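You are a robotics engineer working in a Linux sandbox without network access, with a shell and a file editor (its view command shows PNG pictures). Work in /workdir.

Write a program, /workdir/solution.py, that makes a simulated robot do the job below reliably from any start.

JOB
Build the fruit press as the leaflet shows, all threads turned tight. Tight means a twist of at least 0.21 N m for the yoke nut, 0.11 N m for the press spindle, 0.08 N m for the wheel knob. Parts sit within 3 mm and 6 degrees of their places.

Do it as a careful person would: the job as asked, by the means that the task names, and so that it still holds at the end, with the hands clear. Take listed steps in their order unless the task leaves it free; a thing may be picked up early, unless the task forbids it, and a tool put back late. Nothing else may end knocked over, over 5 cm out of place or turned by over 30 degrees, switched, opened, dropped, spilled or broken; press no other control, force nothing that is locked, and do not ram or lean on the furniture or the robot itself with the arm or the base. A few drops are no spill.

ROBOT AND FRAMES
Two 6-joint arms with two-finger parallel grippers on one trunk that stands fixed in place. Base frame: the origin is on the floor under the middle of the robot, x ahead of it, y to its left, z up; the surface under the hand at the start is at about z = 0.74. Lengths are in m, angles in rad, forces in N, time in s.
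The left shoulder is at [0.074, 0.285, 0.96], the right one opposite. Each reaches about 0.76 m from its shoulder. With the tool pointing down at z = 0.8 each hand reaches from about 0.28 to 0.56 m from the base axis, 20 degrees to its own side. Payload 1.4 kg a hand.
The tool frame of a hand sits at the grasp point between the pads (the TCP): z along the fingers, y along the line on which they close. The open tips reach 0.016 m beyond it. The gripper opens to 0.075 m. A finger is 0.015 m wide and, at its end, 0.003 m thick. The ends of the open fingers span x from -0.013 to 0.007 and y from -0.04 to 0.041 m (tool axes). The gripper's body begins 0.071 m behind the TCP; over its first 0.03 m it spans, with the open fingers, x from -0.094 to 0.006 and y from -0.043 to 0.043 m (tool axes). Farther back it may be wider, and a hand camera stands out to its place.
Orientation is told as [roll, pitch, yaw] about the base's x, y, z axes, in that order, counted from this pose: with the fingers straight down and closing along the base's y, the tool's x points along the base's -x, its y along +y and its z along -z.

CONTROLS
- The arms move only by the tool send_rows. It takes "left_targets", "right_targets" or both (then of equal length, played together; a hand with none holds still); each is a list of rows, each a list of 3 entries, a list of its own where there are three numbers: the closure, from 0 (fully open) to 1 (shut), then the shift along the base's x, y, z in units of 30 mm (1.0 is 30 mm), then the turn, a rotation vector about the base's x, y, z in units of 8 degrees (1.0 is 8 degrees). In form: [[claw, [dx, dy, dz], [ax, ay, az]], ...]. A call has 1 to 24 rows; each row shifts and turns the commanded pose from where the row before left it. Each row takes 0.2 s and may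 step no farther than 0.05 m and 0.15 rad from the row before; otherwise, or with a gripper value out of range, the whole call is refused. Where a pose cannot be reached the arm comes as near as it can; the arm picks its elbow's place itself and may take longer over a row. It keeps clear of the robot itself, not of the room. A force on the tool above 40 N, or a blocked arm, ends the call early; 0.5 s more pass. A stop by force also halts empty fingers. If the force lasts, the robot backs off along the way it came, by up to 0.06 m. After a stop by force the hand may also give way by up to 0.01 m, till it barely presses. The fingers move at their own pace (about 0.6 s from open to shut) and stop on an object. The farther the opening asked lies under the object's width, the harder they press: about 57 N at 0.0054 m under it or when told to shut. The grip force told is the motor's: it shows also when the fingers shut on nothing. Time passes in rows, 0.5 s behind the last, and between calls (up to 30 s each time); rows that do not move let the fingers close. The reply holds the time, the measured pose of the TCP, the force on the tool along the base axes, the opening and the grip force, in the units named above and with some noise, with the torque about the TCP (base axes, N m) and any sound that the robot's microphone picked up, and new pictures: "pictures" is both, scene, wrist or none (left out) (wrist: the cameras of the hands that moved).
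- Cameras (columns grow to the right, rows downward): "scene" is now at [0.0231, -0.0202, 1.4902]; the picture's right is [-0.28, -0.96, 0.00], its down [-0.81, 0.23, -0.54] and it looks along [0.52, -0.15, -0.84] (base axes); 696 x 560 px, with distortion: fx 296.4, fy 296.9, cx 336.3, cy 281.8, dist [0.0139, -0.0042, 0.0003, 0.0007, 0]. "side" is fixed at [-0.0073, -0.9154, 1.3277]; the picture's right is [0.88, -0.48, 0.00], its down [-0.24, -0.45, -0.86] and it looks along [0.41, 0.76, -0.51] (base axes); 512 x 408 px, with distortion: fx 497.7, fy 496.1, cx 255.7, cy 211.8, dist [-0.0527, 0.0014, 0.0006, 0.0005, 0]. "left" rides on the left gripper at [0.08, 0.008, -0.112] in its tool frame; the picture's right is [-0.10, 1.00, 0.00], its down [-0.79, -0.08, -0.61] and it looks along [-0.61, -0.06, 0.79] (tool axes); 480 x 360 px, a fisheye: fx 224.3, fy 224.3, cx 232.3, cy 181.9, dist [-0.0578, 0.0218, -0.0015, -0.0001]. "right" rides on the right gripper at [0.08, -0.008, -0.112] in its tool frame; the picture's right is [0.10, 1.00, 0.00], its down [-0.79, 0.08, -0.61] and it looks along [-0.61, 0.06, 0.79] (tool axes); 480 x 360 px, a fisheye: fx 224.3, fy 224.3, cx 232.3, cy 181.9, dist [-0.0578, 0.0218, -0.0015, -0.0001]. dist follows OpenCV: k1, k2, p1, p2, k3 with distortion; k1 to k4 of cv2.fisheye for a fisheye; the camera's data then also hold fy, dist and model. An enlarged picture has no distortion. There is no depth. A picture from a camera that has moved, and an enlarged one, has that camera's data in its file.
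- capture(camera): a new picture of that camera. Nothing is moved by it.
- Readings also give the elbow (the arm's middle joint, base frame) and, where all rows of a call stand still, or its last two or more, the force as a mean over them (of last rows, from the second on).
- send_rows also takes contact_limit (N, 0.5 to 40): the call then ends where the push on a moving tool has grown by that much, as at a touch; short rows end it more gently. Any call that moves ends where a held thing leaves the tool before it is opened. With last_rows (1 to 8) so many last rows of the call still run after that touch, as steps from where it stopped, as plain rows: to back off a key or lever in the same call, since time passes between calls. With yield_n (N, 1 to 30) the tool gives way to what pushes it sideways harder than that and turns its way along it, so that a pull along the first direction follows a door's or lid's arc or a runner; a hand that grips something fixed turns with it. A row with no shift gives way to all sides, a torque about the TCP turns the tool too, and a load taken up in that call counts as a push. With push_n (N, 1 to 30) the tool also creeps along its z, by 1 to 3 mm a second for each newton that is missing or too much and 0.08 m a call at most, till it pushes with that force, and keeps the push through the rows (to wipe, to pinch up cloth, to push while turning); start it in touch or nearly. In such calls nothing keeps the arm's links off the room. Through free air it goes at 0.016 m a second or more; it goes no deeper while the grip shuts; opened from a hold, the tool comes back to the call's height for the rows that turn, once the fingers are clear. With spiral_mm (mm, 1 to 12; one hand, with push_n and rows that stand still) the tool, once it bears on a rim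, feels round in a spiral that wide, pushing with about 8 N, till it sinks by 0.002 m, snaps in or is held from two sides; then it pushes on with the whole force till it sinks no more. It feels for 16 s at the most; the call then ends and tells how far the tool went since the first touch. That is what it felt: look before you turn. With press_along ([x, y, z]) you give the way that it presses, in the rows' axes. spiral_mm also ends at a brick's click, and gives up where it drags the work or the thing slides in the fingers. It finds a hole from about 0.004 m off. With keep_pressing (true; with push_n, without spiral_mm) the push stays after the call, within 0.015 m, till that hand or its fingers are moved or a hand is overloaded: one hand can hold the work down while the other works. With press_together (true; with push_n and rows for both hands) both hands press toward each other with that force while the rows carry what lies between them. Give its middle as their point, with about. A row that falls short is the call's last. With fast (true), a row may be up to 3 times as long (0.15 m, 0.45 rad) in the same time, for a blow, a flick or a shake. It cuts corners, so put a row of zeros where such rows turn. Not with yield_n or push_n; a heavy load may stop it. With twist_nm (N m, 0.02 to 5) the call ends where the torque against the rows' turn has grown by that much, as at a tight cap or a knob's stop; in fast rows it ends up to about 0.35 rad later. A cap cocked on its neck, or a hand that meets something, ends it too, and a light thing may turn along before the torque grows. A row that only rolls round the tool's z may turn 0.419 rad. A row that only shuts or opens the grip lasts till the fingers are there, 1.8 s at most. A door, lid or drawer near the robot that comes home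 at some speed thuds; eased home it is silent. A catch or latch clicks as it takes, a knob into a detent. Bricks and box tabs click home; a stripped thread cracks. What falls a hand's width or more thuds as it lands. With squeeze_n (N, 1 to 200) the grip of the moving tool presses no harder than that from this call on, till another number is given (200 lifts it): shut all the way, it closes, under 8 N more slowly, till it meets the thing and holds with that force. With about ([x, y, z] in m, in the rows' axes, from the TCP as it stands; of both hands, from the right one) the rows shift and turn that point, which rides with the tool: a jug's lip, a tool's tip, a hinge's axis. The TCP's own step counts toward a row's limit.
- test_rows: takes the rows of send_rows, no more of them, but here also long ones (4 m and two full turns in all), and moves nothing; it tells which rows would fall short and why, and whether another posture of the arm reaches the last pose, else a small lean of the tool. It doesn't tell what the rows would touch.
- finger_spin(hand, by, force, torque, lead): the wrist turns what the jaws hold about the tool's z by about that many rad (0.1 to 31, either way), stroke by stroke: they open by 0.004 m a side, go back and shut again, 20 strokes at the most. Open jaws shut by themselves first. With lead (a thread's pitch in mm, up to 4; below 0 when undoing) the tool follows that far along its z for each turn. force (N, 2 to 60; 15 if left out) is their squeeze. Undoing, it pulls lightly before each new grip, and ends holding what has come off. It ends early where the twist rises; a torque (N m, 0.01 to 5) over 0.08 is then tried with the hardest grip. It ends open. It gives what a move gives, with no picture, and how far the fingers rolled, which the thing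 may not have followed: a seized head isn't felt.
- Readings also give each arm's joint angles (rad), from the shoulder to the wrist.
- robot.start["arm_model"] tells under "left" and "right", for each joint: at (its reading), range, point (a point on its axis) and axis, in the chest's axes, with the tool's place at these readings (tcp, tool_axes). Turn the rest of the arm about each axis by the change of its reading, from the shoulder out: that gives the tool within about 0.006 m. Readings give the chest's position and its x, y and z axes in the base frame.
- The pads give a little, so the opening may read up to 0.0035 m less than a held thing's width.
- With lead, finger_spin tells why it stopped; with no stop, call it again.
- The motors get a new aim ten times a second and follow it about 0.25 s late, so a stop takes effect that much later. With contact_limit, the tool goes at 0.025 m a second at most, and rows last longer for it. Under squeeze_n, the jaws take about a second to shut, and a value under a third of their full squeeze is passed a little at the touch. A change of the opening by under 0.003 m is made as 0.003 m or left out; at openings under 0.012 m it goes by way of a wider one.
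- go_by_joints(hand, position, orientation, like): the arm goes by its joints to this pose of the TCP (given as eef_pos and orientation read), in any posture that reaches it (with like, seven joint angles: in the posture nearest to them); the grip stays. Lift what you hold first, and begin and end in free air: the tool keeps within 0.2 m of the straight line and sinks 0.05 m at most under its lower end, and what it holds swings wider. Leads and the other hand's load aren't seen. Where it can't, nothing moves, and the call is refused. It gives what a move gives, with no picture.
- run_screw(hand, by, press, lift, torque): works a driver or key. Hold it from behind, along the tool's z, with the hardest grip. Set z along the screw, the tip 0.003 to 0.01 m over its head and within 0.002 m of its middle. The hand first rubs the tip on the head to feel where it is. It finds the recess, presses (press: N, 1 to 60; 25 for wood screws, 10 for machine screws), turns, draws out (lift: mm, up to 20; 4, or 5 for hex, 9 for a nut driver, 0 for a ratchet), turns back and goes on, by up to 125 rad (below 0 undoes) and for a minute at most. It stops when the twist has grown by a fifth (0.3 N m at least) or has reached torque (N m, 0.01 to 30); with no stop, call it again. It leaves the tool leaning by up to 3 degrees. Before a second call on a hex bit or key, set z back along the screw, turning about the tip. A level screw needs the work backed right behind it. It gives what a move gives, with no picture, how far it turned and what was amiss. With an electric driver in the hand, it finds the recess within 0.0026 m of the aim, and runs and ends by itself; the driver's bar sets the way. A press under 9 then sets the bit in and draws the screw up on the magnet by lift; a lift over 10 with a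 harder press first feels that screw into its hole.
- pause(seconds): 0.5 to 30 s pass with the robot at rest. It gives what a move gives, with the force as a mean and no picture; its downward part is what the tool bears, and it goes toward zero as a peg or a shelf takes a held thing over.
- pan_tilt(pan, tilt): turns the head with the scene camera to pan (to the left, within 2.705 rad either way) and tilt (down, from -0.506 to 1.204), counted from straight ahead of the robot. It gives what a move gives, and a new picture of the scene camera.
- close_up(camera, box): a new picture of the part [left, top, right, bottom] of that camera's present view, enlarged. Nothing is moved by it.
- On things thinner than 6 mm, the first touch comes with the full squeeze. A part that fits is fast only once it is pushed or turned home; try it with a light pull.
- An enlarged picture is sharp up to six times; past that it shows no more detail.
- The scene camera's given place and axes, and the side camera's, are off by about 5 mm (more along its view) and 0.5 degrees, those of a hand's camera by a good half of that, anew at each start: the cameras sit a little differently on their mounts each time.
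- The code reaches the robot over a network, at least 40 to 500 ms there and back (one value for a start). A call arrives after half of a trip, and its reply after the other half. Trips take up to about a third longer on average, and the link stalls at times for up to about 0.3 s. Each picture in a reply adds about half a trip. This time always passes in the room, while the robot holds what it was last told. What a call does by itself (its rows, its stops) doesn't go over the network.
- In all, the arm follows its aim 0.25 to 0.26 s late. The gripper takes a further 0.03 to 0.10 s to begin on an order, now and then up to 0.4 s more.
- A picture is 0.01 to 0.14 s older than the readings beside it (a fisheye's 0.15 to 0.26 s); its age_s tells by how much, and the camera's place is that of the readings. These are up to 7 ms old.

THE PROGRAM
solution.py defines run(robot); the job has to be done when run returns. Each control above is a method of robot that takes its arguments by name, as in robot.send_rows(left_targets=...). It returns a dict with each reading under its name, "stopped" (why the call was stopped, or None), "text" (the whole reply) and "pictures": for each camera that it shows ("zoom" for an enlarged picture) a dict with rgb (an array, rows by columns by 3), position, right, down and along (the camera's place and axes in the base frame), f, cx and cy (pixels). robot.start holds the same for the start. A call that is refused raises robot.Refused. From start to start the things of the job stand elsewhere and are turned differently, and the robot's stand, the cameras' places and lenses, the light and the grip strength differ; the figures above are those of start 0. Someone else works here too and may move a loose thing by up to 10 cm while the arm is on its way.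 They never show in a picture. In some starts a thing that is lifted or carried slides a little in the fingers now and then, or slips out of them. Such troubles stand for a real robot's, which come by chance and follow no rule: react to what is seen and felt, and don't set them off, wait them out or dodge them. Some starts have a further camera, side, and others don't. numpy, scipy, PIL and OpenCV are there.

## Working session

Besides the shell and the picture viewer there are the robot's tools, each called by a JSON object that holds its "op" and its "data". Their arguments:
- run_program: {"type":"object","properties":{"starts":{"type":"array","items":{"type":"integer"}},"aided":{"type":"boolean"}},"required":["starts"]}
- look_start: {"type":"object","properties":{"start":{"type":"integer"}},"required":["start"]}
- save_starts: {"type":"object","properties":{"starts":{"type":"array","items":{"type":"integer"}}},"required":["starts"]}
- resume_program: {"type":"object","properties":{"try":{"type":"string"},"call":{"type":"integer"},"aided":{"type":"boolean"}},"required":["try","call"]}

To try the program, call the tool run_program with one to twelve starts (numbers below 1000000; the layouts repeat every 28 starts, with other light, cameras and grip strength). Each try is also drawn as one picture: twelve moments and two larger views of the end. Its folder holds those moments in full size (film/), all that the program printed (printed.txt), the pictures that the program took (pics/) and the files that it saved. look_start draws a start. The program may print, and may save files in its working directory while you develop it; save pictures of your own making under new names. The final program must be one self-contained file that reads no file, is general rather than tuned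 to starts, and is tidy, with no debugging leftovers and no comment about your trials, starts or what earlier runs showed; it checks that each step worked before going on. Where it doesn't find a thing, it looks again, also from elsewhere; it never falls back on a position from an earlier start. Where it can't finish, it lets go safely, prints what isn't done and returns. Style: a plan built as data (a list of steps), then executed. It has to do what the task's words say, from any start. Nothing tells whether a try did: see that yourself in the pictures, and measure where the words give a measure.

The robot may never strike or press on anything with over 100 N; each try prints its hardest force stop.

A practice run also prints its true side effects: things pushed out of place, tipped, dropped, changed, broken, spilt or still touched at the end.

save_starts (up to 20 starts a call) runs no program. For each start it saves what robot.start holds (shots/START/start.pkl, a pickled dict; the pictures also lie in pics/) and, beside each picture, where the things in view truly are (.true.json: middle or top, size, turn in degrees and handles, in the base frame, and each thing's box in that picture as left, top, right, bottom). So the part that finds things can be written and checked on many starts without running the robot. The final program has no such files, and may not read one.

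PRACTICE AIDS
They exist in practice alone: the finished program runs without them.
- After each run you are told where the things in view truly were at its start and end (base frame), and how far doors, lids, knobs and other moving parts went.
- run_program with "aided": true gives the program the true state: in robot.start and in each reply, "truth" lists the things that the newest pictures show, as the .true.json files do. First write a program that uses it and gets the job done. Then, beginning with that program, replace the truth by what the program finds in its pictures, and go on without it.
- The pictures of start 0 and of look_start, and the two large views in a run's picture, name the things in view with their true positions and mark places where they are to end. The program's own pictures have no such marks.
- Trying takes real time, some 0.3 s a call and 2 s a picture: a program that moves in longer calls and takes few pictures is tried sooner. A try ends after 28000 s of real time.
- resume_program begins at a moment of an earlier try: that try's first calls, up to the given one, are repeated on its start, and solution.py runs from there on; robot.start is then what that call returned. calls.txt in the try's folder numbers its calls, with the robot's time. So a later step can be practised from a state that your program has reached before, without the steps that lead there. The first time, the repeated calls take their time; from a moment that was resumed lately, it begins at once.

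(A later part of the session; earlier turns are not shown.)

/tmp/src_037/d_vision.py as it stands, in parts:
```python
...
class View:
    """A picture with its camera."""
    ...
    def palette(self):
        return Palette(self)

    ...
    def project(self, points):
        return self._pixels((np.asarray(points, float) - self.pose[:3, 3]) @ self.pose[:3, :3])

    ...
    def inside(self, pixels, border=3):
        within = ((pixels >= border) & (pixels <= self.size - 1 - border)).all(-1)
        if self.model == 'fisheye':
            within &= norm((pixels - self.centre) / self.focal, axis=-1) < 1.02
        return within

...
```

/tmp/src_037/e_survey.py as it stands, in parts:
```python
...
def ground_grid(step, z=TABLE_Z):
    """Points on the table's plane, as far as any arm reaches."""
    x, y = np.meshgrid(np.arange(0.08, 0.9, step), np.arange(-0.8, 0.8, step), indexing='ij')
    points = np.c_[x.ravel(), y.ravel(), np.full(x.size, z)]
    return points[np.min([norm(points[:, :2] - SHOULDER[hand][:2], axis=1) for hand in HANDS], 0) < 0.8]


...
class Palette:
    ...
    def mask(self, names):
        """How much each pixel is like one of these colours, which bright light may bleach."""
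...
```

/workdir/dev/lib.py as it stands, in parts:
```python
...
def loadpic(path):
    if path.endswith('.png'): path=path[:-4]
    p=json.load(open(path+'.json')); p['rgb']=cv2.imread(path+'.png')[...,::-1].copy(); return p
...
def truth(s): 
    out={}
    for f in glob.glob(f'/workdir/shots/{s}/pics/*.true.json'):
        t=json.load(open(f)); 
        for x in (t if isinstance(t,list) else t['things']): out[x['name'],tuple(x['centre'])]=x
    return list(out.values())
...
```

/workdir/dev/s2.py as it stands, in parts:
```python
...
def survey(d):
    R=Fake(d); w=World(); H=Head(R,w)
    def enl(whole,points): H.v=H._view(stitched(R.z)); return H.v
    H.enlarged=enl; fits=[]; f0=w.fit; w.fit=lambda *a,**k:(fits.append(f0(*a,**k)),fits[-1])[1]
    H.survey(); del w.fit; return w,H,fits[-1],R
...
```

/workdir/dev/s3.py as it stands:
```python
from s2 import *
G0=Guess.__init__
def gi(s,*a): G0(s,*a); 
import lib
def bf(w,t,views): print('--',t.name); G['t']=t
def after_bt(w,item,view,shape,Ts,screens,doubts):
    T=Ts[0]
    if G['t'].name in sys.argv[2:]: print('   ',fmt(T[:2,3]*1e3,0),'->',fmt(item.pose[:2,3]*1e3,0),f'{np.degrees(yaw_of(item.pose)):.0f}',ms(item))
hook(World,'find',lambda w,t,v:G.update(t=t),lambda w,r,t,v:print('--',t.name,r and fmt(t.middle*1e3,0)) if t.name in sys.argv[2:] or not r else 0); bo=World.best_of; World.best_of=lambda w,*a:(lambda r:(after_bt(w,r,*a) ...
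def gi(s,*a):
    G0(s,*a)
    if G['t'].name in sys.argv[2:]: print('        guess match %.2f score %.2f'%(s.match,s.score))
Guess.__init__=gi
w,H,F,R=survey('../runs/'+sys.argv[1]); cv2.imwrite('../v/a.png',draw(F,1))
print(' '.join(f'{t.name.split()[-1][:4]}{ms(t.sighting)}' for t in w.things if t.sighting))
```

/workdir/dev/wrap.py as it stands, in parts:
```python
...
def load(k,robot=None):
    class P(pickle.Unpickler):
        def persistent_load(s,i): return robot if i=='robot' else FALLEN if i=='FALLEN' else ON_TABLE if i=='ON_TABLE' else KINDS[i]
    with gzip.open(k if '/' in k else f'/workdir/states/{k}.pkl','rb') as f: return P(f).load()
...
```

```bash
cd /workdir; cat runs/037_start39/log.txt | cut -c1-200 | tail -40; for s in 31 41 44; do echo == $s; python3 dev/sm.py runs/037_start$s | cut -c1-170 | head -70; done
```

```text
[1]  l rows1 z231 lag (0.3 0.3 0.0) (-0.0 -0.0 0.1) F (0 -0 0) M (0.00 -0.02 0.00) w69.9
[2] fingers left True (-82.6 5.9 107.8)
[3]  l rows13 z560 lag (-1.8 -2.4 6.6) (-1.4 -2.0 -0.5) F (1 1 0) M (-0.06 -0.03 -0.05) w69.9
[4]  r rows1 z259 lag (0.2 -0.2 0.1) (0.0 -0.0 -0.1) F (-0 0 0) M (-0.01 -0.03 0.02) w69.9
[5] fingers right True (-80.1 -12.6 109.6)
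[6]  r rows13 z554 lag (-2.4 -1.3 0.4) (-0.2 -0.7 -0.2) F (0 -0 -2) M (0.01 0.05 0.02) w69.9
[10] found rack (369 -452 752) tilt 0 None
[10] found sieve (555 75 749) tilt 0 None
[10] found press block (640 -387 782) tilt 0 None
[10] found yoke (460 -424 752) tilt 0 None
[10] found holder (531 -430 757) tilt 0 None
[10] found thrust cap (422 -212 748) tilt 0 None
[10] found first nut (442 25 748) tilt 0 None
[10] found second nut (425 -84 748) tilt 0 None
[10] found knob (355 -172 747) tilt 0 None
[10] found hoop (711 57 747) tilt 0 None
[10] found hand wheel (687 269 746) tilt 0 None
[10] Traceback (most recent call last):
  File "solution.py", line 6, in run
    job,_=begin(robot); plan=make_plan(job.world)
          ~~~~~^^^^^^^
  File "/workdir/dev/wrap.py", line 87, in begin
    job=G['job']=Job(robot); job.prepare(); log('missing',[t.name for t in job.world.things if not t.located]); save('prepared'); return job,None
                             ~~~~~~~~~~~^^
  File "/workdir/src/j_job.py", line 132, in prepare
    self.search()
    ~~~~~~~~~~~^^
  File "/workdir/src/j_job.py", line 155, in search
    self.calibrate(arm)
    ~~~~~~~~~~~~~~^^^^^
  File "/workdir/src/j_job.py", line 115, in calibrate
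    middle = np.mean([thing.middle for thing in near[:4]] + [self.world.base.middle] * 3, 0)
                                                             ^^^^^^^^^^^^^^^^^^^^^^
  File "/workdir/src/f_world.py", line 55, in middle
    return apply(self.pose, self.kind.shape.centre)
  File "/workdir/src/a_geometry.py", line 80, in apply
    return np.asarray(points, float) @ T[:3, :3].T + T[:3, 3]
                                       ~^^^^^^^^
TypeError: 'NoneType' object is not subscriptable

== 31
== runs/037_start31
13 thrust cap right 0/0 10/10 1.1 >table @6 put@25 calls 12+9 looks 7 (-0.6 1.7 0.0 0.0 0.0 -0.0)
34 first nut right 20/20 10/10 3.5 >table @33 put@43 calls 9+10 looks 4 (0.3 1.1 0.0 0.0 0.0 0.0)
53 second nut right 0/0 10/10 1.1 >table @52 put@61 calls 8+10 looks 4 (0.4 2.1 0.0 0.0 0.0 -0.0)
  71 PULL (-159.9 -4.9 0.0)
  94 NOTE mishap the press base does not follow
  94 PULL (-119.9 -4.3 0.0)
  118 PULL (-49.0 -10.1 0.0)
140 sieve left 10/10 10/10 2.1 @139 put@154 calls 14+12 looks 8 (0.9 0.1 -0.2 -0.2 -0.0 0.0)
166 stave 5 right 20/20 10/10 2.5 @165 put@173 calls 7+11 looks 5 (0.5 -0.1 0.0 0.5 0.4 -0.4)
184 stave 10 right 20/20 10/10 2.8 @183 put@190 calls 6+12 looks 5 (0.2 -0.0 0.0 0.5 0.5 0.3)
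202 stave 4 right 10/10 10/10 1.8 @201 put@209 calls 7+11 looks 5 (-0.1 -0.1 -0.0 0.4 -0.3 -0.2)
220 stave 9 right 10/10 10/10 1.7 @219 put@226 calls 6+13 looks 5 (-0.1 -0.1 0.1 0.5 -0.3 0.5)
239 stave 3 right 0/0 10/10 1.5 @238 put@245 calls 6+13 looks 5 (-0.3 0.0 -0.2 -0.0 0.2 -1.3)
258 stave 8 right 0/0 10/10 5.2 @257 put@264 calls 6+13 looks 5 (-0.0 -0.0 0.0 -0.0 0.0 0.1)
277 stave 2 right 0/0 10/10 1.5 @276 put@283 calls 6+11 looks 5 (0.0 0.1 0.0 -0.1 -0.4 0.7)
294 stave 7 right 10/10 10/10 1.8 @293 put@300 calls 6+13 looks 5 (0.2 0.1 0.1 -0.5 -0.1 -0.6)
313 stave 1 right 10/10 10/10 1.8 @312 put@320 calls 7+14 looks 5 (0.0 0.0 -0.0 0.1 -0.0 0.4)
334 stave 6 right 10/10 10/10 1.9 @333 put@341 calls 7+14 looks 5 (0.2 0.1 -0.1 -0.3 -0.1 -0.5)
  355 NOTE slide hoop left 44 (753 207 747) (-74.3 10.0 0.0)
  372 NOTE slid (686 213 747)
372 hoop left 40/40 10/10 6.9 @371 put@380 calls 8+12 looks 5 (2.3 -0.1 0.5 -0.0 -0.1 0.3)
392 press block right 20/20 10/10 3.0 @391 put@399 calls 7+13 looks 5 (-0.0 0.5 0.1 -0.1 -0.5 0.0)
412 thrust cap right 10/11 10/10 1.4 @411 put@418 calls 6+12 looks 5 (-0.1 0.0 0.5 0.2 0.5 -0.0)
430 yoke right 0/0 6/10 2.5 @429 put@436 calls 6+9 looks 4 (-0.2 -0.6 -0.3 -0.1 0.2 0.1)
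445 first nut right 20/20 10/10 5.4 @444 put@452
  463 NOTE caught True screw@463
  538 TEXT stopped in row 6 (right hand): the torque grew by the amount asked; the commanded pose is now the measured one stopped in row
  540 TEXT stopped in row 4 (right hand): the torque grew by the amount asked; the commanded pose is now the measured one stopped in row
  541 SCREWED first nut True calls 7+93 looks 5 (-0.1 0.1 -0.1 -0.8 -0.9 -19.1)
545 second nut right 0/0 10/10 1.6 @544 put@552
  564 NOTE caught True screw@564
  594 TEXT stopped in row 7 (right hand): the torque grew by the amount asked; the commanded pose is now the measured one stopped in row
  596 TEXT stopped in row 5 (right hand): the torque grew by the amount asked; the commanded pose is now the measured one stopped in row
  597 SCREWED second nut True calls 7+49 looks 5 (-0.2 -0.2 -0.9 -0.4 1.1 -35.0)
601 spindle right 20/20 10/10 5.4 @600 calls 4+0 looks 3 (26.1 -296.8 -105.1 0.0 -0.4 -12.3)
605 spindle right 10/10 10/10 5.2 @602 put@610 screw@617
  645 TEXT stopped in row 17 (right hand): the torque grew by the amount asked; the commanded pose is now the measured one stopped in ro
  650 TEXT stopped in row 5 (right hand): the torque grew by the amount asked; the commanded pose is now the measured one stopped in row
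  651 SCREWED spindle True calls 5+45 looks 5 (-0.2 -0.5 0.8 0.2 -0.1 0.2)
655 hand wheel left 30/30 10/10 4.3 @654 put@662 calls 7+14 looks 6 (-0.1 0.0 0.8 -0.3 -0.3 -0.7)
676 knob right 20/20 10/10 5.2 @675 put@684
  696 NOTE caught True screw@696
  738 TEXT stopped in row 16 (right hand): the torque grew by the amount asked; the commanded pose is now the measured one stopped in ro
  741 TEXT stopped in row 4 (right hand): the torque grew by the amount asked; the commanded pose is now the measured one stopped in row
  742 SCREWED knob True calls 8+62 looks 5 (-0.3 0.2 2.7 0.1 -0.5 6.9)
== 41
== runs/037_start41
10 thrust cap right 0/0 10/10 1.1 >table @6 put@22 calls 12+9 looks 7 (0.3 2.5 0.0 0.0 0.0 0.0)
31 first nut left 10/10 10/10 1.4 >table @30 put@47 calls 16+9 looks 7 (-0.9 1.4 0.0 0.0 0.0 0.0)
56 knob right 0/0 10/10 1.4 >table @55 put@64 calls 8+9 looks 4 (-1.7 -1.4 0.0 0.0 0.0 0.0)
  73 PULL (-167.1 -31.5 0.0)
  96 TEXT stopped in row 2 (right hand): the arm was blocked; the commanded pose is now the measured one stopped in row 2 (right hand):
  101 PULL (-67.4 -18.8 0.0)
  119 TEXT stopped in row 2 (right hand): the arm was blocked; the commanded pose is now the measured one stopped in row 2 (right hand):
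  124 PULL (-18.3 -8.1 0.0)
144 sieve left 20/20 10/10 2.4 @143 put@152 calls 8+13 looks 5 (1.7 -0.3 -0.5 -0.0 -0.1 0.1)
165 stave 5 right 20/20 10/10 2.5 @164 put@173 calls 8+11 looks 5 (-0.1 -0.1 -0.1 0.5 0.9 0.2)
184 stave 10 right 10/10 10/10 1.6 @183 put@191 calls 7+11 looks 5 (-0.0 0.2 0.0 0.2 -0.1 -0.2)
202 stave 4 right 10/10 10/10 1.7 @201 put@208 calls 6+12 looks 5 (-0.2 -0.1 0.3 0.5 0.0 0.7)
220 stave 9 right 10/10 10/10 2.2 @219 put@226 calls 6+12 looks 5 (-1.8 -0.1 -0.0 0.1 1.5 0.4)
238 stave 3 right 0/0 10/10 1.5 @237 put@245 calls 7+11 looks 5 (-0.5 -0.1 -0.1 0.1 0.5 -1.0)
256 stave 8 right 10/10 10/10 5.7 @255 put@262 calls 6+13 looks 5 (-1.3 -0.2 -0.0 0.2 1.4 -0.1)
275 stave 2 right 10/10 10/10 3.0 @274 put@281 calls 6+12 looks 5 (0.5 0.0 -0.1 -0.3 -0.5 0.5)
293 stave 7 right 10/10 10/10 1.9 @292 put@299 calls 6+13 looks 5 (0.1 0.1 -0.1 -0.2 0.1 0.4)
312 stave 1 right 10/10 10/6 2.2 @311 put@319 calls 7+14 looks 5 (-0.0 -0.1 0.0 -0.1 -0.1 -0.3)
333 stave 6 right 10/10 10/10 1.8 @332 put@340 calls 7+12 looks 5 (-0.5 -0.1 0.1 -0.2 -0.1 3.1)
352 hoop left 50/50 10/10 10.4 @351 put@359 calls 7+13 looks 5 (1.9 -0.3 0.3 0.0 -0.2 0.5)
372 press block right 40/40 10/10 6.3 @371 put@380 calls 8+13 looks 5 (0.7 0.4 0.4 -0.4 -1.5 -0.0)
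393 thrust cap right 0/1 10/10 1.4 @392 put@400 put@432
  442 NOTE mishap the thrust cap does not go all the way down
442 thrust cap right 10/10 10/10 1.5 @441 put@448 calls 6+11 looks 5 (-0.1 -0.1 0.5 0.8 0.6 -0.0)
459 yoke right 10/10 10/10 1.8 @458 put@466 calls 7+14 looks 5 (-0.0 -0.2 -0.3 -0.3 -0.0 -0.3)
480 first nut right 20/20 10/10 4.7 @479 put@486
  497 NOTE caught True screw@497
  526 TEXT stopped in row 6 (right hand): the torque grew by the amount asked; the commanded pose is now the measured one stopped in row
  528 TEXT stopped in row 5 (right hand): the torque grew by the amount asked; the commanded pose is now the measured one stopped in row
  529 SCREWED first nut True calls 6+47 looks 5 (0.0 0.0 -0.4 -0.2 0.5 -13.6)
  533 NOTE slide second nut left 64 (789 217 748) (-99.4 11.3 0.0)
  549 NOTE slid (689 228 748)
549 second nut left 40/40 10/10 12.8 @548 put@557
  567 NOTE caught True calls 8+14 looks 5 (0.5 0.0 7.6 0.2 0.6 0.0) screw@578
  666 TEXT stopped in row 6 (right hand): the torque grew by the amount asked; the commanded pose is now the measured one stopped in row
  668 TEXT stopped in row 4 (right hand): the torque grew by the amount asked; the commanded pose is now the measured one stopped in row
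  669 SCREWED second nut True
673 spindle right 20/20 10/10 5.8 @672 calls 5+0 looks 3 (336.9 -89.2 -105.2 0.2 -0.7 71.7)
678 spindle right 21/20 10/10 5.7 @675 put@685 screw@692
  741 TEXT stopped in row 5 (right hand): the torque grew by the amount asked; the commanded pose is now the measured one stopped in row
  743 TEXT stopped in row 4 (right hand): the torque grew by the amount asked; the commanded pose is now the measured one stopped in row
  744 SCREWED spindle True calls 7+63 looks 5 (0.0 -1.2 1.6 0.2 1.4 179.6)
748 hand wheel left 40/41 10/10 6.8 @747 put@755 calls 7+15 looks 6 (0.2 -0.2 0.5 0.1 0.2 -0.0)
770 knob right 20/20 10/10 5.2 @769 put@777
  794 NOTE caught True screw@794
  840 TEXT stopped in row 4 (right hand): the torque grew by the amount asked; the commanded pose is now the measured one stopped in row
  842 TEXT stopped in row 9 (right hand): the torque grew by the amount asked; the commanded pose is now the measured one stopped in row
  843 SCREWED knob True calls 7+70 looks 6 (-0.4 0.1 2.4 -0.8 -0.6 -15.9)
== 44
== runs/037_start44
13 thrust cap right 0/0 10/10 1.1 >table @6 put@25 calls 12+9 looks 7 (-0.4 0.0 0.0 0.0 0.0 0.0)
34 second nut right 10/10 10/10 1.5 >table @33 put@42 calls 8+9 looks 4 (-0.7 -2.2 0.0 0.0 0.0 0.0)
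  51 PULL (-172.0 -53.0 0.0)
  72 TEXT stopped in row 2 (right hand): the arm was blocked; the commanded pose is now the measured one stopped in row 2 (right hand):
  77 NOTE mishap the press base does not follow
  77 PULL (-133.0 -43.8 0.0)
  93 TEXT stopped in row 2 (right hand): the arm was blocked; the commanded pose is now the measured one stopped in row 2 (right hand):
  98 NOTE mishap the press base does not follow
  98 PULL (-115.1 -33.9 0.0)
  116 TEXT stopped in row 2 (right hand): the arm was blocked; the commanded pose is now the measured one stopped in row 2 (right hand):
  121 NOTE mishap the press base does not follow
  121 PULL (-74.5 -29.1 0.0)
  143 TEXT stopped in row 2 (right hand): the arm was blocked; the commanded pose is now the measured one stopped in row 2 (right hand):
148 sieve left 20/20 10/10 3.9 @147 put@162 calls 14+13 looks 8 (-1.6 -0.9 -0.2 -0.2 -0.4 0.3)
175 stave 5 right 20/20 10/10 2.5 @174 put@184 calls 9+12 looks 5 (0.5 -0.1 -0.0 0.2 -0.0 0.3)
196 stave 10 right 10/10 10/10 1.7 @195 put@203 calls 7+12 looks 5 (0.1 -0.1 0.1 -0.0 -0.2 0.3)
215 stave 4 right 0/0 10/10 2.2 @214 put@222 calls 7+14 looks 5 (1.6 -0.0 0.0 -0.1 -0.6 0.9)
236 stave 9 right 10/10 10/6 2.3 @235 put@243 calls 7+13 looks 5 (-0.1 -0.0 0.0 0.5 0.0 0.5)
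256 stave 3 right 0/0 10/10 1.4 @255 put@263 calls 7+11 looks 5 (0.0 -0.0 0.0 -0.4 0.1 1.3)
274 stave 8 right 0/0 10/10 1.5 @273 put@280 calls 6+11 looks 5 (0.5 0.1 -0.0 0.3 0.1 -0.8)
291 stave 2 right 0/0 10/10 1.6 @290 put@300 calls 9+13 looks 5 (0.2 0.2 0.1 0.3 -0.2 1.9)
313 stave 7 right 0/0 10/6 2.0 @312 put@320 calls 7+12 looks 5 (-0.3 0.1 0.1 -0.3 0.6 2.2)
332 stave 1 right 10/10 10/10 1.6 @331 put@339 calls 7+14 looks 5 (1.1 0.2 0.1 0.1 -0.8 -1.0)
353 stave 6 right 10/10 10/10 1.6 @352 put@360 calls 7+14 looks 5 (-0.2 -0.0 0.2 -0.1 0.2 0.6)
  374 NOTE slide hoop left 44 (761 174 747) (-73.8 13.3 0.0)
  391 NOTE slid (701 186 747)
391 hoop left 40/40 10/10 7.8 @390 put@400 calls 9+12 looks 5 (1.8 -2.2 0.5 -0.3 0.0 0.0)
412 hoop right 0/0 10/10 1.1 @411
  420 NOTE mishap the fingers do not get around the hoop
420 hoop right 0/0 10/10 1.4 @420 put@428 put@477
  489 NOTE mishap the hoop does not go in
489 hoop right 10/8 10/10 1.6 @485 put@496 put@528
  537 NOTE mishap the hoop does not go all the way down
537 hoop right 10/10 10/10 1.9 @536 put@543 calls 6+12 looks 5 (2.0 1.9 0.2 0.9 -0.3 0.9)
555 press block right 30/30 10/10 6.0 @554 put@565 calls 10+13 looks 5 (0.2 -0.2 -0.0 -0.1 -0.6 0.0)
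578 thrust cap right 0/1 10/10 1.2 @577 put@584 calls 6+11 looks 5 (-0.2 0.1 0.4 0.2 1.0 -0.0)
595 yoke right 0/0 10/10 1.6 @594 put@601 calls 6+9 looks 4 (0.1 0.2 -0.2 -1.0 0.2 0.2)
610 first nut right 10/10 10/10 3.4 @609 put@618
  628 NOTE caught True screw@628
  669 TEXT stopped in row 15 (right hand): the torque grew by the amount asked; the commanded pose is now the measured one stopped in ro
  674 TEXT stopped in row 4 (right hand): the torque grew by the amount asked; the commanded pose is now the measured one stopped in row
  675 SCREWED first nut True calls 8+61 looks 6 (-0.1 0.0 0.7 -0.3 1.1 -20.9)
679 second nut right 0/0 10/10 1.6 @678
  684 NOTE mishap the second nut is not where it was
  684 MISSING second nut []
  693 FOUND second nut (629 -348 748) tilt 0 None
  693 NOTE still missing []
693 second nut right 20/20 10/10 5.5 @686
  696 NOTE side second nut same ['155/70/49', '227/27/23'] put@702
  714 NOTE caught True screw@714
  744 TEXT stopped in row 6 (right hand): the torque grew by the amount asked; the commanded pose is now the measured one stopped in row
  746 TEXT stopped in row 5 (right hand): the torque grew by the amount asked; the commanded pose is now the measured one stopped in row
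  747 SCREWED second nut True calls 9+49 looks 5 (-0.3 -0.1 -0.2 0.3 0.6 -26.8)
751 spindle right 10/10 10/10 4.3 @750 calls 4+0 looks 3 (68.8 -266.1 -105.1 -0.3 -0.3 -15.3)
755 spindle right 10/10 10/10 4.2 @752 put@763 screw@770
  796 TEXT stopped in row 17 (right hand): the torque grew by the amount asked; the commanded pose is now the measured one stopped in ro
  801 TEXT stopped in row 4 (right hand): the torque grew by the amount asked; the commanded pose is now the measured one stopped in row
  802 SCREWED spindle True calls 8+43 looks 5 (-0.2 0.2 0.5 -0.0 -0.0 0.8)
806 hand wheel left 40/40 10/10 8.3 @805 put@813 calls 7+15 looks 6 (0.3 -0.0 0.7 -0.2 0.1 -0.1)
828 knob right 20/20 10/10 4.9 @827 put@835
  846 NOTE caught True screw@846
  887 TEXT stopped in row 17 (right hand): the torque grew by the amount asked; the commanded pose is now the measured one stopped in ro
  891 TEXT stopped in row 4 (right hand): the torque grew by the amount asked; the commanded pose is now the measured one stopped in row
  892 SCREWED knob True calls 7+61 looks 5 (-0.3 -0.1 2.4 0.8 1.1 -151.7)
```

```bash
cd /workdir/dev; export OMP_NUM_THREADS=1 OPENBLAS_NUM_THREADS=1; python3 s3.py 037_start39 "press base" | cut -c1-200 | head -40; python3 -c "
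import cv2; im=cv2.imread('../v/a.png'); print(im.shape); cv2.imwrite('../v/a.png',cv2.resize(im,None,fx=.75,fy=.75,interpolation=cv2.INTER_AREA))"; sed -n 1,134p ../src/c_parts.py
```

```text
    (826 -150) -> (826 -145) 58 536/25/15
        guess match 0.25 score 0.48
    (838 -130) -> (841 -131) 48 472/27/18
        guess match 0.27 score 0.53
    (550 54) -> (552 48) 126 1001/27/20
        guess match 0.27 score 0.50
    (562 66) -> (563 58) 23 977/23/16
        guess match 0.23 score 0.47
    (841 -131) -> (838 -129) -126 504/28/21
-- press base False
-- hoop False
-- hand wheel False
    (766 -370) -> (769 -370) 109 487/29/23
        guess match 0.29 score 0.51
    (778 -370) -> (773 -373) 110 485/28/23
        guess match 0.28 score 0.52
    (434 394) -> (437 396) 58 955/9/2
        guess match 0.09 score 0.46
    (838 -170) -> (834 -161) 49 537/22/8
        guess match 0.22 score 0.46
    (773 -373) -> (768 -373) 18 441/29/21
-- press base False
rack501/86/48 siev810/72/70 hoop296/84/77 bloc181/91/89 yoke238/90/82 hold149/87/83 whee364/69/66 cap83/93/88 nut77/85/78 nut78/83/73 knob64/87/86 spin102/48/42 174/61/57 274/64/57 3110/72/66 4110/63/
(563, 2029, 3)


# ---------------------------------------------------------------- the parts (mm)

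POST_X, POST_SHOULDER, STUD_TOP, DISH_FLOOR = 94.2, 142.0, 172.0, 22.0
SIEVE_FLOOR, SIEVE_TOP, STAVE_RING, STAVE_LENGTH = 3.0, 18.0, 50.0, 76.0
HOOP_SKIRT, BLOCK_TOP, CAP_SOCKET, CAP_HEIGHT, YOKE_TOP, BUSH_TOP = 12.0, 84.0, 13.5, 17.0, 16.0, 24.0
THREAD_FOOT, HEX_FOOT, HEX_TOP, SQUARE_TOP, SPINDLE_TOP, WHEEL_TOP = 33.5, 64.2, 82.5, 94.8, 108.0, 13.0
RACK_PITCH, RACK_FLOOR, HOLDER_FLOOR, NUT_SEAT = 55.0, 8.0, 7.5, POST_SHOULDER + YOKE_TOP
NUT_LEAD_IN, SPINDLE_LEAD_IN, KNOB_LEAD_IN = 6.0, 3.7, 5.0

# log(red / green) and log(blue / green), less the table's; how far they may stray; how pale they may get
COLOURS = {'table': (0, 0, 0.12, 0), 'cream': (0.14, -0.23, 0.07, 0.7), 'steel': (0.12, -0.13, 0.05, 0.8),
           'green': (-0.42, -0.25, 0.2, 0.5), 'wood': (0.41, -0.52, 0.11, 0.55), 'brown': (0.42, -0.33, 0.12, 0.6),
           'copper': (0.62, -0.55, 0.14, 0.4), 'brass': (0.32, -1.1, 0.17, 0.35), 'red': (1.4, -0.3, 0.3, 0.45),
           'black': (0.1, -0.1, 0.12, 0.7)}


def around(count, place, phase=0.0):
    """Copies of a place, evenly turned about z."""
    return [at(R=rz(phase + 2 * np.pi * k / count)) @ place for k in range(count)]


def base_shape():
    """Which of its two like sides bears the spout is left open."""
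    solids = [prism(79.8, 18.5, 33, 75.1, show='tT'), prism(75.1, 3, DISH_FLOOR, show='t')]
    solids += [prism(rectangle(4.4, 11), DISH_FLOOR, 25.6, place=place, show='tb')
               for place in around(4, at(64.4), np.pi / 4)]
    for side in around(2, at()):
        solids += [prism(5, 0, 22, place=side @ at(0, -80, 17, rx(np.pi / 2)), show=''),
                   prism(rectangle(31.4, 28.5), 0, 20.8, place=side @ at(93.7), show='tb'),
                   prism(7.4, 20.8, POST_SHOULDER, place=side @ at(POST_X)),
                   prism(3.8, POST_SHOULDER, STUD_TOP, place=side @ at(POST_X), show='ts')]
    return Shape(solids)


def sieve_shape():
    side = np.array([[45.6, 12.4], [54.4, 12.4]])
    wedge = np.vstack([side, (side * [1, -1] @ rz(np.pi / 5)[:2, :2].T)[::-1]])
    walls = ((57.4, 55.9, SIEVE_TOP, 'tbsT'), (55.9, 54.4, 16.4, 'T'), (45.6, 44.1, 16.4, 'tb'), (44.1, 42.6, SIEVE_TOP, 'tTBS'))
    return Shape([prism(60.4, 0, SIEVE_FLOOR, show='t')]
                 + [prism(polygon(10, outer), SIEVE_FLOOR, top, polygon(10, inner), show=show)
                    for outer, inner, top, show in walls]
                 + [prism(wedge, SIEVE_FLOOR, 17, place=place, show='t') for place in around(10, at())])


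def rack_shape():
    return Shape([prism(rectangle(95.7, 272.4), 0, RACK_FLOOR, show='b'),
                  prism(rectangle(46.5, 272.4), RACK_FLOOR, 23.7, show='ts')]
                 + [prism(rectangle(14.9, 272.4), RACK_FLOOR, 23.7, place=place, show='ts')
                    for place in around(2, at(40.4))])


def yoke_shape():
    bar = prism(rectangle(214.3, 26), 0, YOKE_TOP)
    bar.mark(4.4, around(2, at(POST_X, z=YOKE_TOP)))
    return Shape([bar, prism(12.6, YOKE_TOP, BUSH_TOP, 8.8, show='tbsT')])


def spindle_shape():
    return Shape([prism(5.8, 0, THREAD_FOOT, show='bs'), prism(6.9, THREAD_FOOT, HEX_FOOT, show='s'),
                  prism(polygon(6, 10.8), HEX_FOOT, HEX_TOP), prism(rectangle(9, 9), HEX_TOP, SQUARE_TOP),
                  prism(2.4, SQUARE_TOP, SPINDLE_TOP)])


def wheel_shape():
    return Shape([prism(46.3, 1.5, WHEEL_TOP, 38.1), prism(rectangle(20, 20), 0, WHEEL_TOP, rectangle(11.2, 11.2))]
                 + [prism(rectangle(28, 7.2), 2.9, 9.5, place=place, show='tb') for place in around(4, at(24))])


def collared_shape(collar, collar_height, hole, *solids, evidence):
    """A round part whose underside has a collar around a hole."""
    foot = prism(collar, 0, collar_height)
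    foot.mark(hole, [at()])
    return Shape([foot, *solids], evidence)


def pinch(x, y, z, axis_deg, width):
    """A place for the pads: a frame between them whose y is the closing line, and the width there."""
    return at(x, y, z, rz((axis_deg - 90) * DEG)), width * MM


@dataclass(eq=False)
class Kind:
    """What is known of a part before it is seen."""
    name: str
    shape: Shape
    colours: tuple
    looks: int               # turns about z at which it looks the same; 0 where it is round
    folds: int               # turns about z at which it fits the hand and its place
    pinches: tuple = ()
    aliases: tuple = ()      # poses in its own frame at which it looks much the same, though it is not
    rests: tuple = ()        # how else than upright it may lie on the table
    makeshifts: tuple = ()   # pinches that only do for bringing it to where it is taken anew
    topples: bool = False    # whether it stands badly on the bare table
    leans: tuple = ()        # how it may lean on other things after a fall

    @property
    def flips(self):
        return any(R[2, 2] < -0.9 for R in self.rests)


ANY_WAY_UP = (ry(np.pi / 2), ry(np.pi))
BASE = Kind('base', base_shape(), ('cream', 'green', 'steel'), 2, 2,
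            tuple(pinch(*77.5 * heading(angle * DEG)[:2], 31, angle, 4.7) for angle in range(30, 151, 10)),
            tuple(around(4, at())[1:]))
SIEVE = Kind('sieve', sieve_shape(), ('steel',), 10, 10, (pinch(STAVE_RING, 0, 11, 0, 14.8), pinch(STAVE_RING, 0, 14, 0, 14.8)))
STAVE = Kind('stave', Shape([prism(rectangle(7.8, 23.6), 0, STAVE_LENGTH)], (0.48, 0.3)), ('wood',), 2, 2,
             (pinch(0, 0, 70, 0, 8),), rests=(ry(np.pi / 2), rx(np.pi / 2)),
             makeshifts=(*(pinch(x, 0, 68, 90, 23.6) for x in (0, 4, 6.5)), *(pinch(0, y, 68, 0, 8) for y in (8, 14))),
             topples=True, leans=tuple(turn(lean * DEG) for turn in (ry, rx) for lean in (72, 50, 25)))
HOOP = Kind('hoop', Shape([prism(polygon(10, 58.4), HOOP_SKIRT, 14.9, polygon(10, 45.6), show='tTB'),
                           prism(polygon(10, 58.4), 0, HOOP_SKIRT, polygon(10, 55), show='bs')]),
            ('steel',), 10, 10, (pinch(52.2, 0, 13, 0, 12.7),))
BLOCK = Kind('block', Shape([prism(40.1, 0, 13.5), prism(13.8, 13.5, BLOCK_TOP)]), ('wood',), 0, 24,
             (pinch(0, 0, 76, 0, 27.6),), rests=(ry(110.5 * DEG),))
CAP = Kind('cap', collared_shape(17.2, CAP_HEIGHT, 14.8, evidence=(0.48, 0.36)), ('copper',), 0, 24,
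           (pinch(0, 0, 12, 0, 34.2),), rests=ANY_WAY_UP, makeshifts=(pinch(0, 0, 5, 0, 34.2),))
YOKE = Kind('yoke', yoke_shape(), ('green', 'brass'), 2, 2, (pinch(0, 0, 11, 90, 26),), rests=(rx(np.pi / 2),),
            makeshifts=(*(pinch(0, 0, z, 0, 25.2) for z in (23, 26)), *(pinch(x, 0, 12, 90, 26) for x in (28, 45))))
NUT = Kind('nut', collared_shape(8.1, 4, 4.5, prism(14.4, 4, 15.4, 4.4, show='tbsT'), evidence=(0.41, 0.31)), ('brass',), 0, 24,
           (pinch(0, 0, 10.5, 0, 29.4),), rests=ANY_WAY_UP, makeshifts=(pinch(0, 0, 5, 0, 29.4),))
SPINDLE = Kind('spindle', spindle_shape(), ('steel',), 2, 6, (pinch(0, 0, 75, 0, 21.6),), tuple(around(24, at())[1:12]),
               rests=(ry(85.5 * DEG),), makeshifts=(pinch(0, 0, 75, 30, 23.5),), topples=True)
WHEEL = Kind('wheel', wheel_shape(), ('red',), 4, 4, (pinch(29.8, 29.8, 11, 45, 8.6),))
KNOB = Kind('knob', collared_shape(8, 2.3, 3, prism(13.4, 2.3, 14.6), evidence=(0.34, 0.25)),
            ('black',), 0, 24, (pinch(0, 0, 10.5, 0, 26.4),), rests=ANY_WAY_UP, makeshifts=(pinch(0, 0, 4.3, 0, 26.4),))
RACK = Kind('rack', rack_shape(), ('brown', 'wood'), 2, 2, aliases=(at(y=-RACK_PITCH), at(y=RACK_PITCH)))
HOLDER = Kind('holder', Shape([prism(rectangle(59.2, 59.2), 0, HOLDER_FLOOR, show='tb'),
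                               prism(15.7, HOLDER_FLOOR, 33.4, 6.4, show='tbsT')]), ('brown',), 4, 4)

LEAST_MATCH = {BASE: 0.45, RACK: 0.5, SIEVE: 0.5, HOOP: 0.6, BLOCK: 0.7, YOKE: 0.7, HOLDER: 0.5, WHEEL: 0.48, CAP: 0.76,
               NUT: 0.62, KNOB: 0.66, STAVE: 0.73, SPINDLE: 0.6}      # share of edges that have to be in a picture
RACK_SLOTS = [at(row, RACK_PITCH * k, RACK_FLOOR) for row in (-28.1, 28.1) for k in range(-2, 3)]
```

View /workdir/v/a.png

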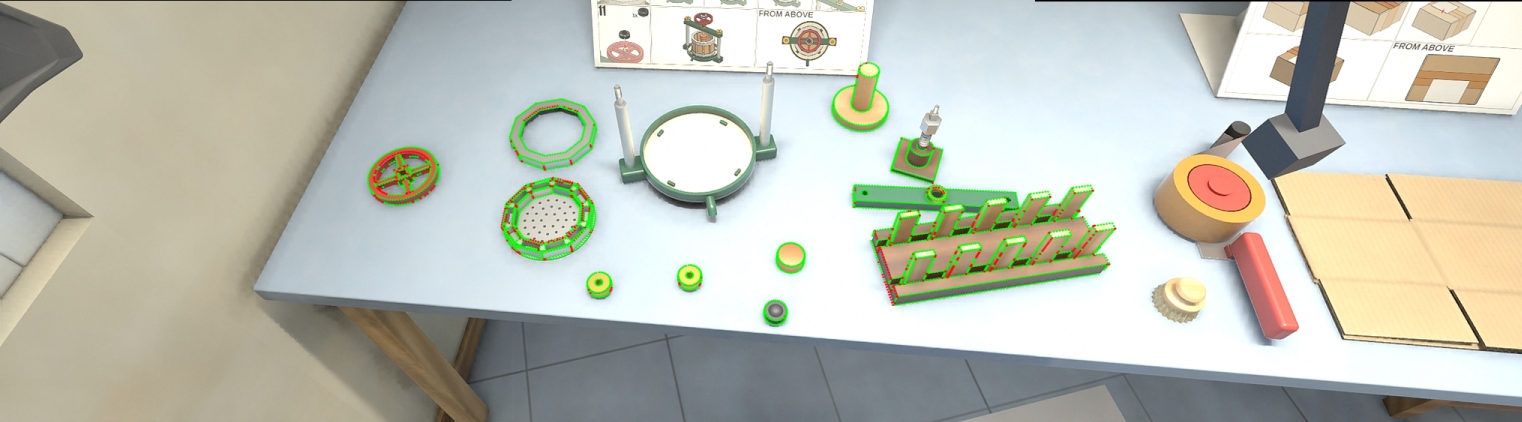

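{"op": "save_starts", "data": {"starts": [56,57,58,59,60,61,62,63,64,65,66,67,68,69,70,71,72,73,74,75]}}

```text
shots/56: start.pkl, pics/000_scene.true.json, pics/000_right.true.json, pics/000_left.true.json, pics/000_side.true.json
shots/57: start.pkl, pics/000_scene.true.json, pics/000_right.true.json, pics/000_left.true.json, pics/000_side.true.json
shots/58: start.pkl, pics/000_scene.true.json, pics/000_right.true.json, pics/000_left.true.json, pics/000_side.true.json
shots/59: start.pkl, pics/000_scene.true.json, pics/000_right.true.json, pics/000_left.true.json, pics/000_side.true.json
shots/60: start.pkl, pics/000_scene.true.json, pics/000_right.true.json, pics/000_left.true.json, pics/000_side.true.json
shots/61: start.pkl, pics/000_scene.true.json, pics/000_right.true.json, pics/000_left.true.json, pics/000_side.true.json
shots/62: start.pkl, pics/000_scene.true.json, pics/000_right.true.json, pics/000_left.true.json, pics/000_side.true.json
shots/63: start.pkl, pics/000_scene.true.json, pics/000_right.true.json, pics/000_left.true.json, pics/000_side.true.json
shots/64: start.pkl, pics/000_scene.true.json, pics/000_right.true.json, pics/000_left.true.json, pics/000_side.true.json
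shots/65: start.pkl, pics/000_scene.true.json, pics/000_right.true.json, pics/000_left.true.json, pics/000_side.true.json
shots/66: start.pkl, pics/000_scene.true.json, pics/000_right.true.json, pics/000_left.true.json, pics/000_side.true.json
shots/67: start.pkl, pics/000_scene.true.json, pics/000_right.true.json, pics/000_left.true.json, pics/000_side.true.json
shots/68: start.pkl, pics/000_scene.true.json, pics/000_right.true.json, pics/000_left.true.json, pics/000_side.true.json
shots/69: start.pkl, pics/000_scene.true.json, pics/000_right.true.json, pics/000_left.true.json, pics/000_side.true.json
shots/70: start.pkl, pics/000_scene.true.json, pics/000_right.true.json, pics/000_left.true.json, pics/000_side.true.json
shots/71: start.pkl, pics/000_scene.true.json, pics/000_right.true.json, pics/000_left.true.json, pics/000_side.true.json
shots/72: start.pkl, pics/000_scene.true.json, pics/000_right.true.json, pics/000_left.true.json, pics/000_side.true.json
shots/73: start.pkl, pics/000_scene.true.json, pics/000_right.true.json, pics/000_left.true.json, pics/000_side.true.json
shots/74: start.pkl, pics/000_scene.true.json, pics/000_right.true.json, pics/000_left.true.json, pics/000_side.true.json
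shots/75: start.pkl, pics/000_scene.true.json, pics/000_right.true.json, pics/000_left.true.json, pics/000_side.true.json
```

```bash
cd /workdir/dev; export OMP_NUM_THREADS=1 OPENBLAS_NUM_THREADS=1; cat > t_.py <<'E'
from s2 import *
w,H,F,R=survey('../runs/037_start39'); v=H.v
for p in ([0.603,-0.13,0.762],[0.5,-0.2,0.74],[0.5,0.2,0.74],[0.4,-0.62,0.74]):
    px=v.project(np.array([p])-[0.012,0,0]); c,r=px[0].astype(int); print(v.rgb[r,c],v.palette.chroma[r,c],v.palette.mask(['cream'])[r,c])
m=v.palette.mask(BASE.colours); cv2.imwrite('../v/a.png',cv2.resize((m*255).astype('uint8'),None,fx=.5,fy=.5))
for s in list(range(20))+list(range(56,76)):
    f=glob.glob(f'../shots/{s}/pics/*_scene.png')
    if not f: continue
    V=View(loadpic(f[0])); t={x['name']:x for x in json.load(open(f[0][:-4]+'.true.json'))} if isinstance(json.load(open(f[0][:-4]+'.true.json')),list) else {x['name']:x for x in truth(s)}
    px=V.project(ground_grid(0.01)); px=px[V.inside(px)].astype(int); c=V.rgb[px[:,1],px[:,0]]; c=c[c[:,1]>np.percentile(c[:,1],75)]
    b=V.project(np.r_[t['press base']['centre'][:2],0.762]).astype(int) if 'press base' in t else None
    print(s,np.median(c,0).astype(int),b is not None and V.rgb[b[1],b[0]],end=' | ' if s%2==0 else '\n')
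E
python3 t_.py 2>&1 | cut -c1-200
```

```text
[254 255 254] [ 0.0888 -0.0425] 0.13592657
[252 254 253] [ 0.0816 -0.0421] 0.13066298
[200 219 229] [-0.0021  0.0011] 0.0059318594
[241 255 255] [ 0.034  -0.0413] 0.07403056
0 [142 148 157] [202 198 177] | 1 [192 183 181] [245 233 200]
2 [222 222 216] [255 255 231] | 3 [195 186 185] [246 230 195]
4 [147 159 169] [230 221 189] | 5 [172 161 160] [228 214 180]
6 [178 170 164] [223 215 183] | 7 [158 177 184] [240 237 200]
8 [165 158 146] [184 171 137] | 9 [214 219 226] [249 248 228]
10 [157 156 161] [225 201 171] | 11 [153 171 183] [237 235 205]
12 [155 167 171] [241 229 193] | 13 [155 173 196] [237 232 215]
14 [156 152 158] [213 203 175] | 15 [172 185 189] [237 233 204]
16 [166 167 165] [245 223 177] | 17 [211 221 225] [254 254 246]
18 [167 147 140] [205 177 140] | 19 [192 189 190] [237 229 202]
56 [176 181 180] [251 240 197] | 57 [199 189 187] [240 229 202]
58 [173 167 168] [219 206 180] | 59 [152 158 155] [238 220 180]
60 [206 190 182] [247 237 205] | 61 [183 169 165] [244 224 188]
62 [204 188 179] [255 235 194] | 63 [155 165 167] [239 226 190]
64 [191 180 167] [234 217 180] | 65 [207 204 210] [248 242 223]
66 [138 150 153] [215 205 172] | 67 [165 176 189] [247 237 209]
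68 [168 191 206] [255 255 239] | 69 [151 162 166] [226 217 182]
70 [201 188 188] [254 243 211] | 71 [200 205 188] [203 203 173]
72 [198 205 208] [252 252 224] | 73 [180 193 196] [241 242 212]
74 [152 155 162] [220 209 181] | 75 [174 175 175] [222 221 191]
```

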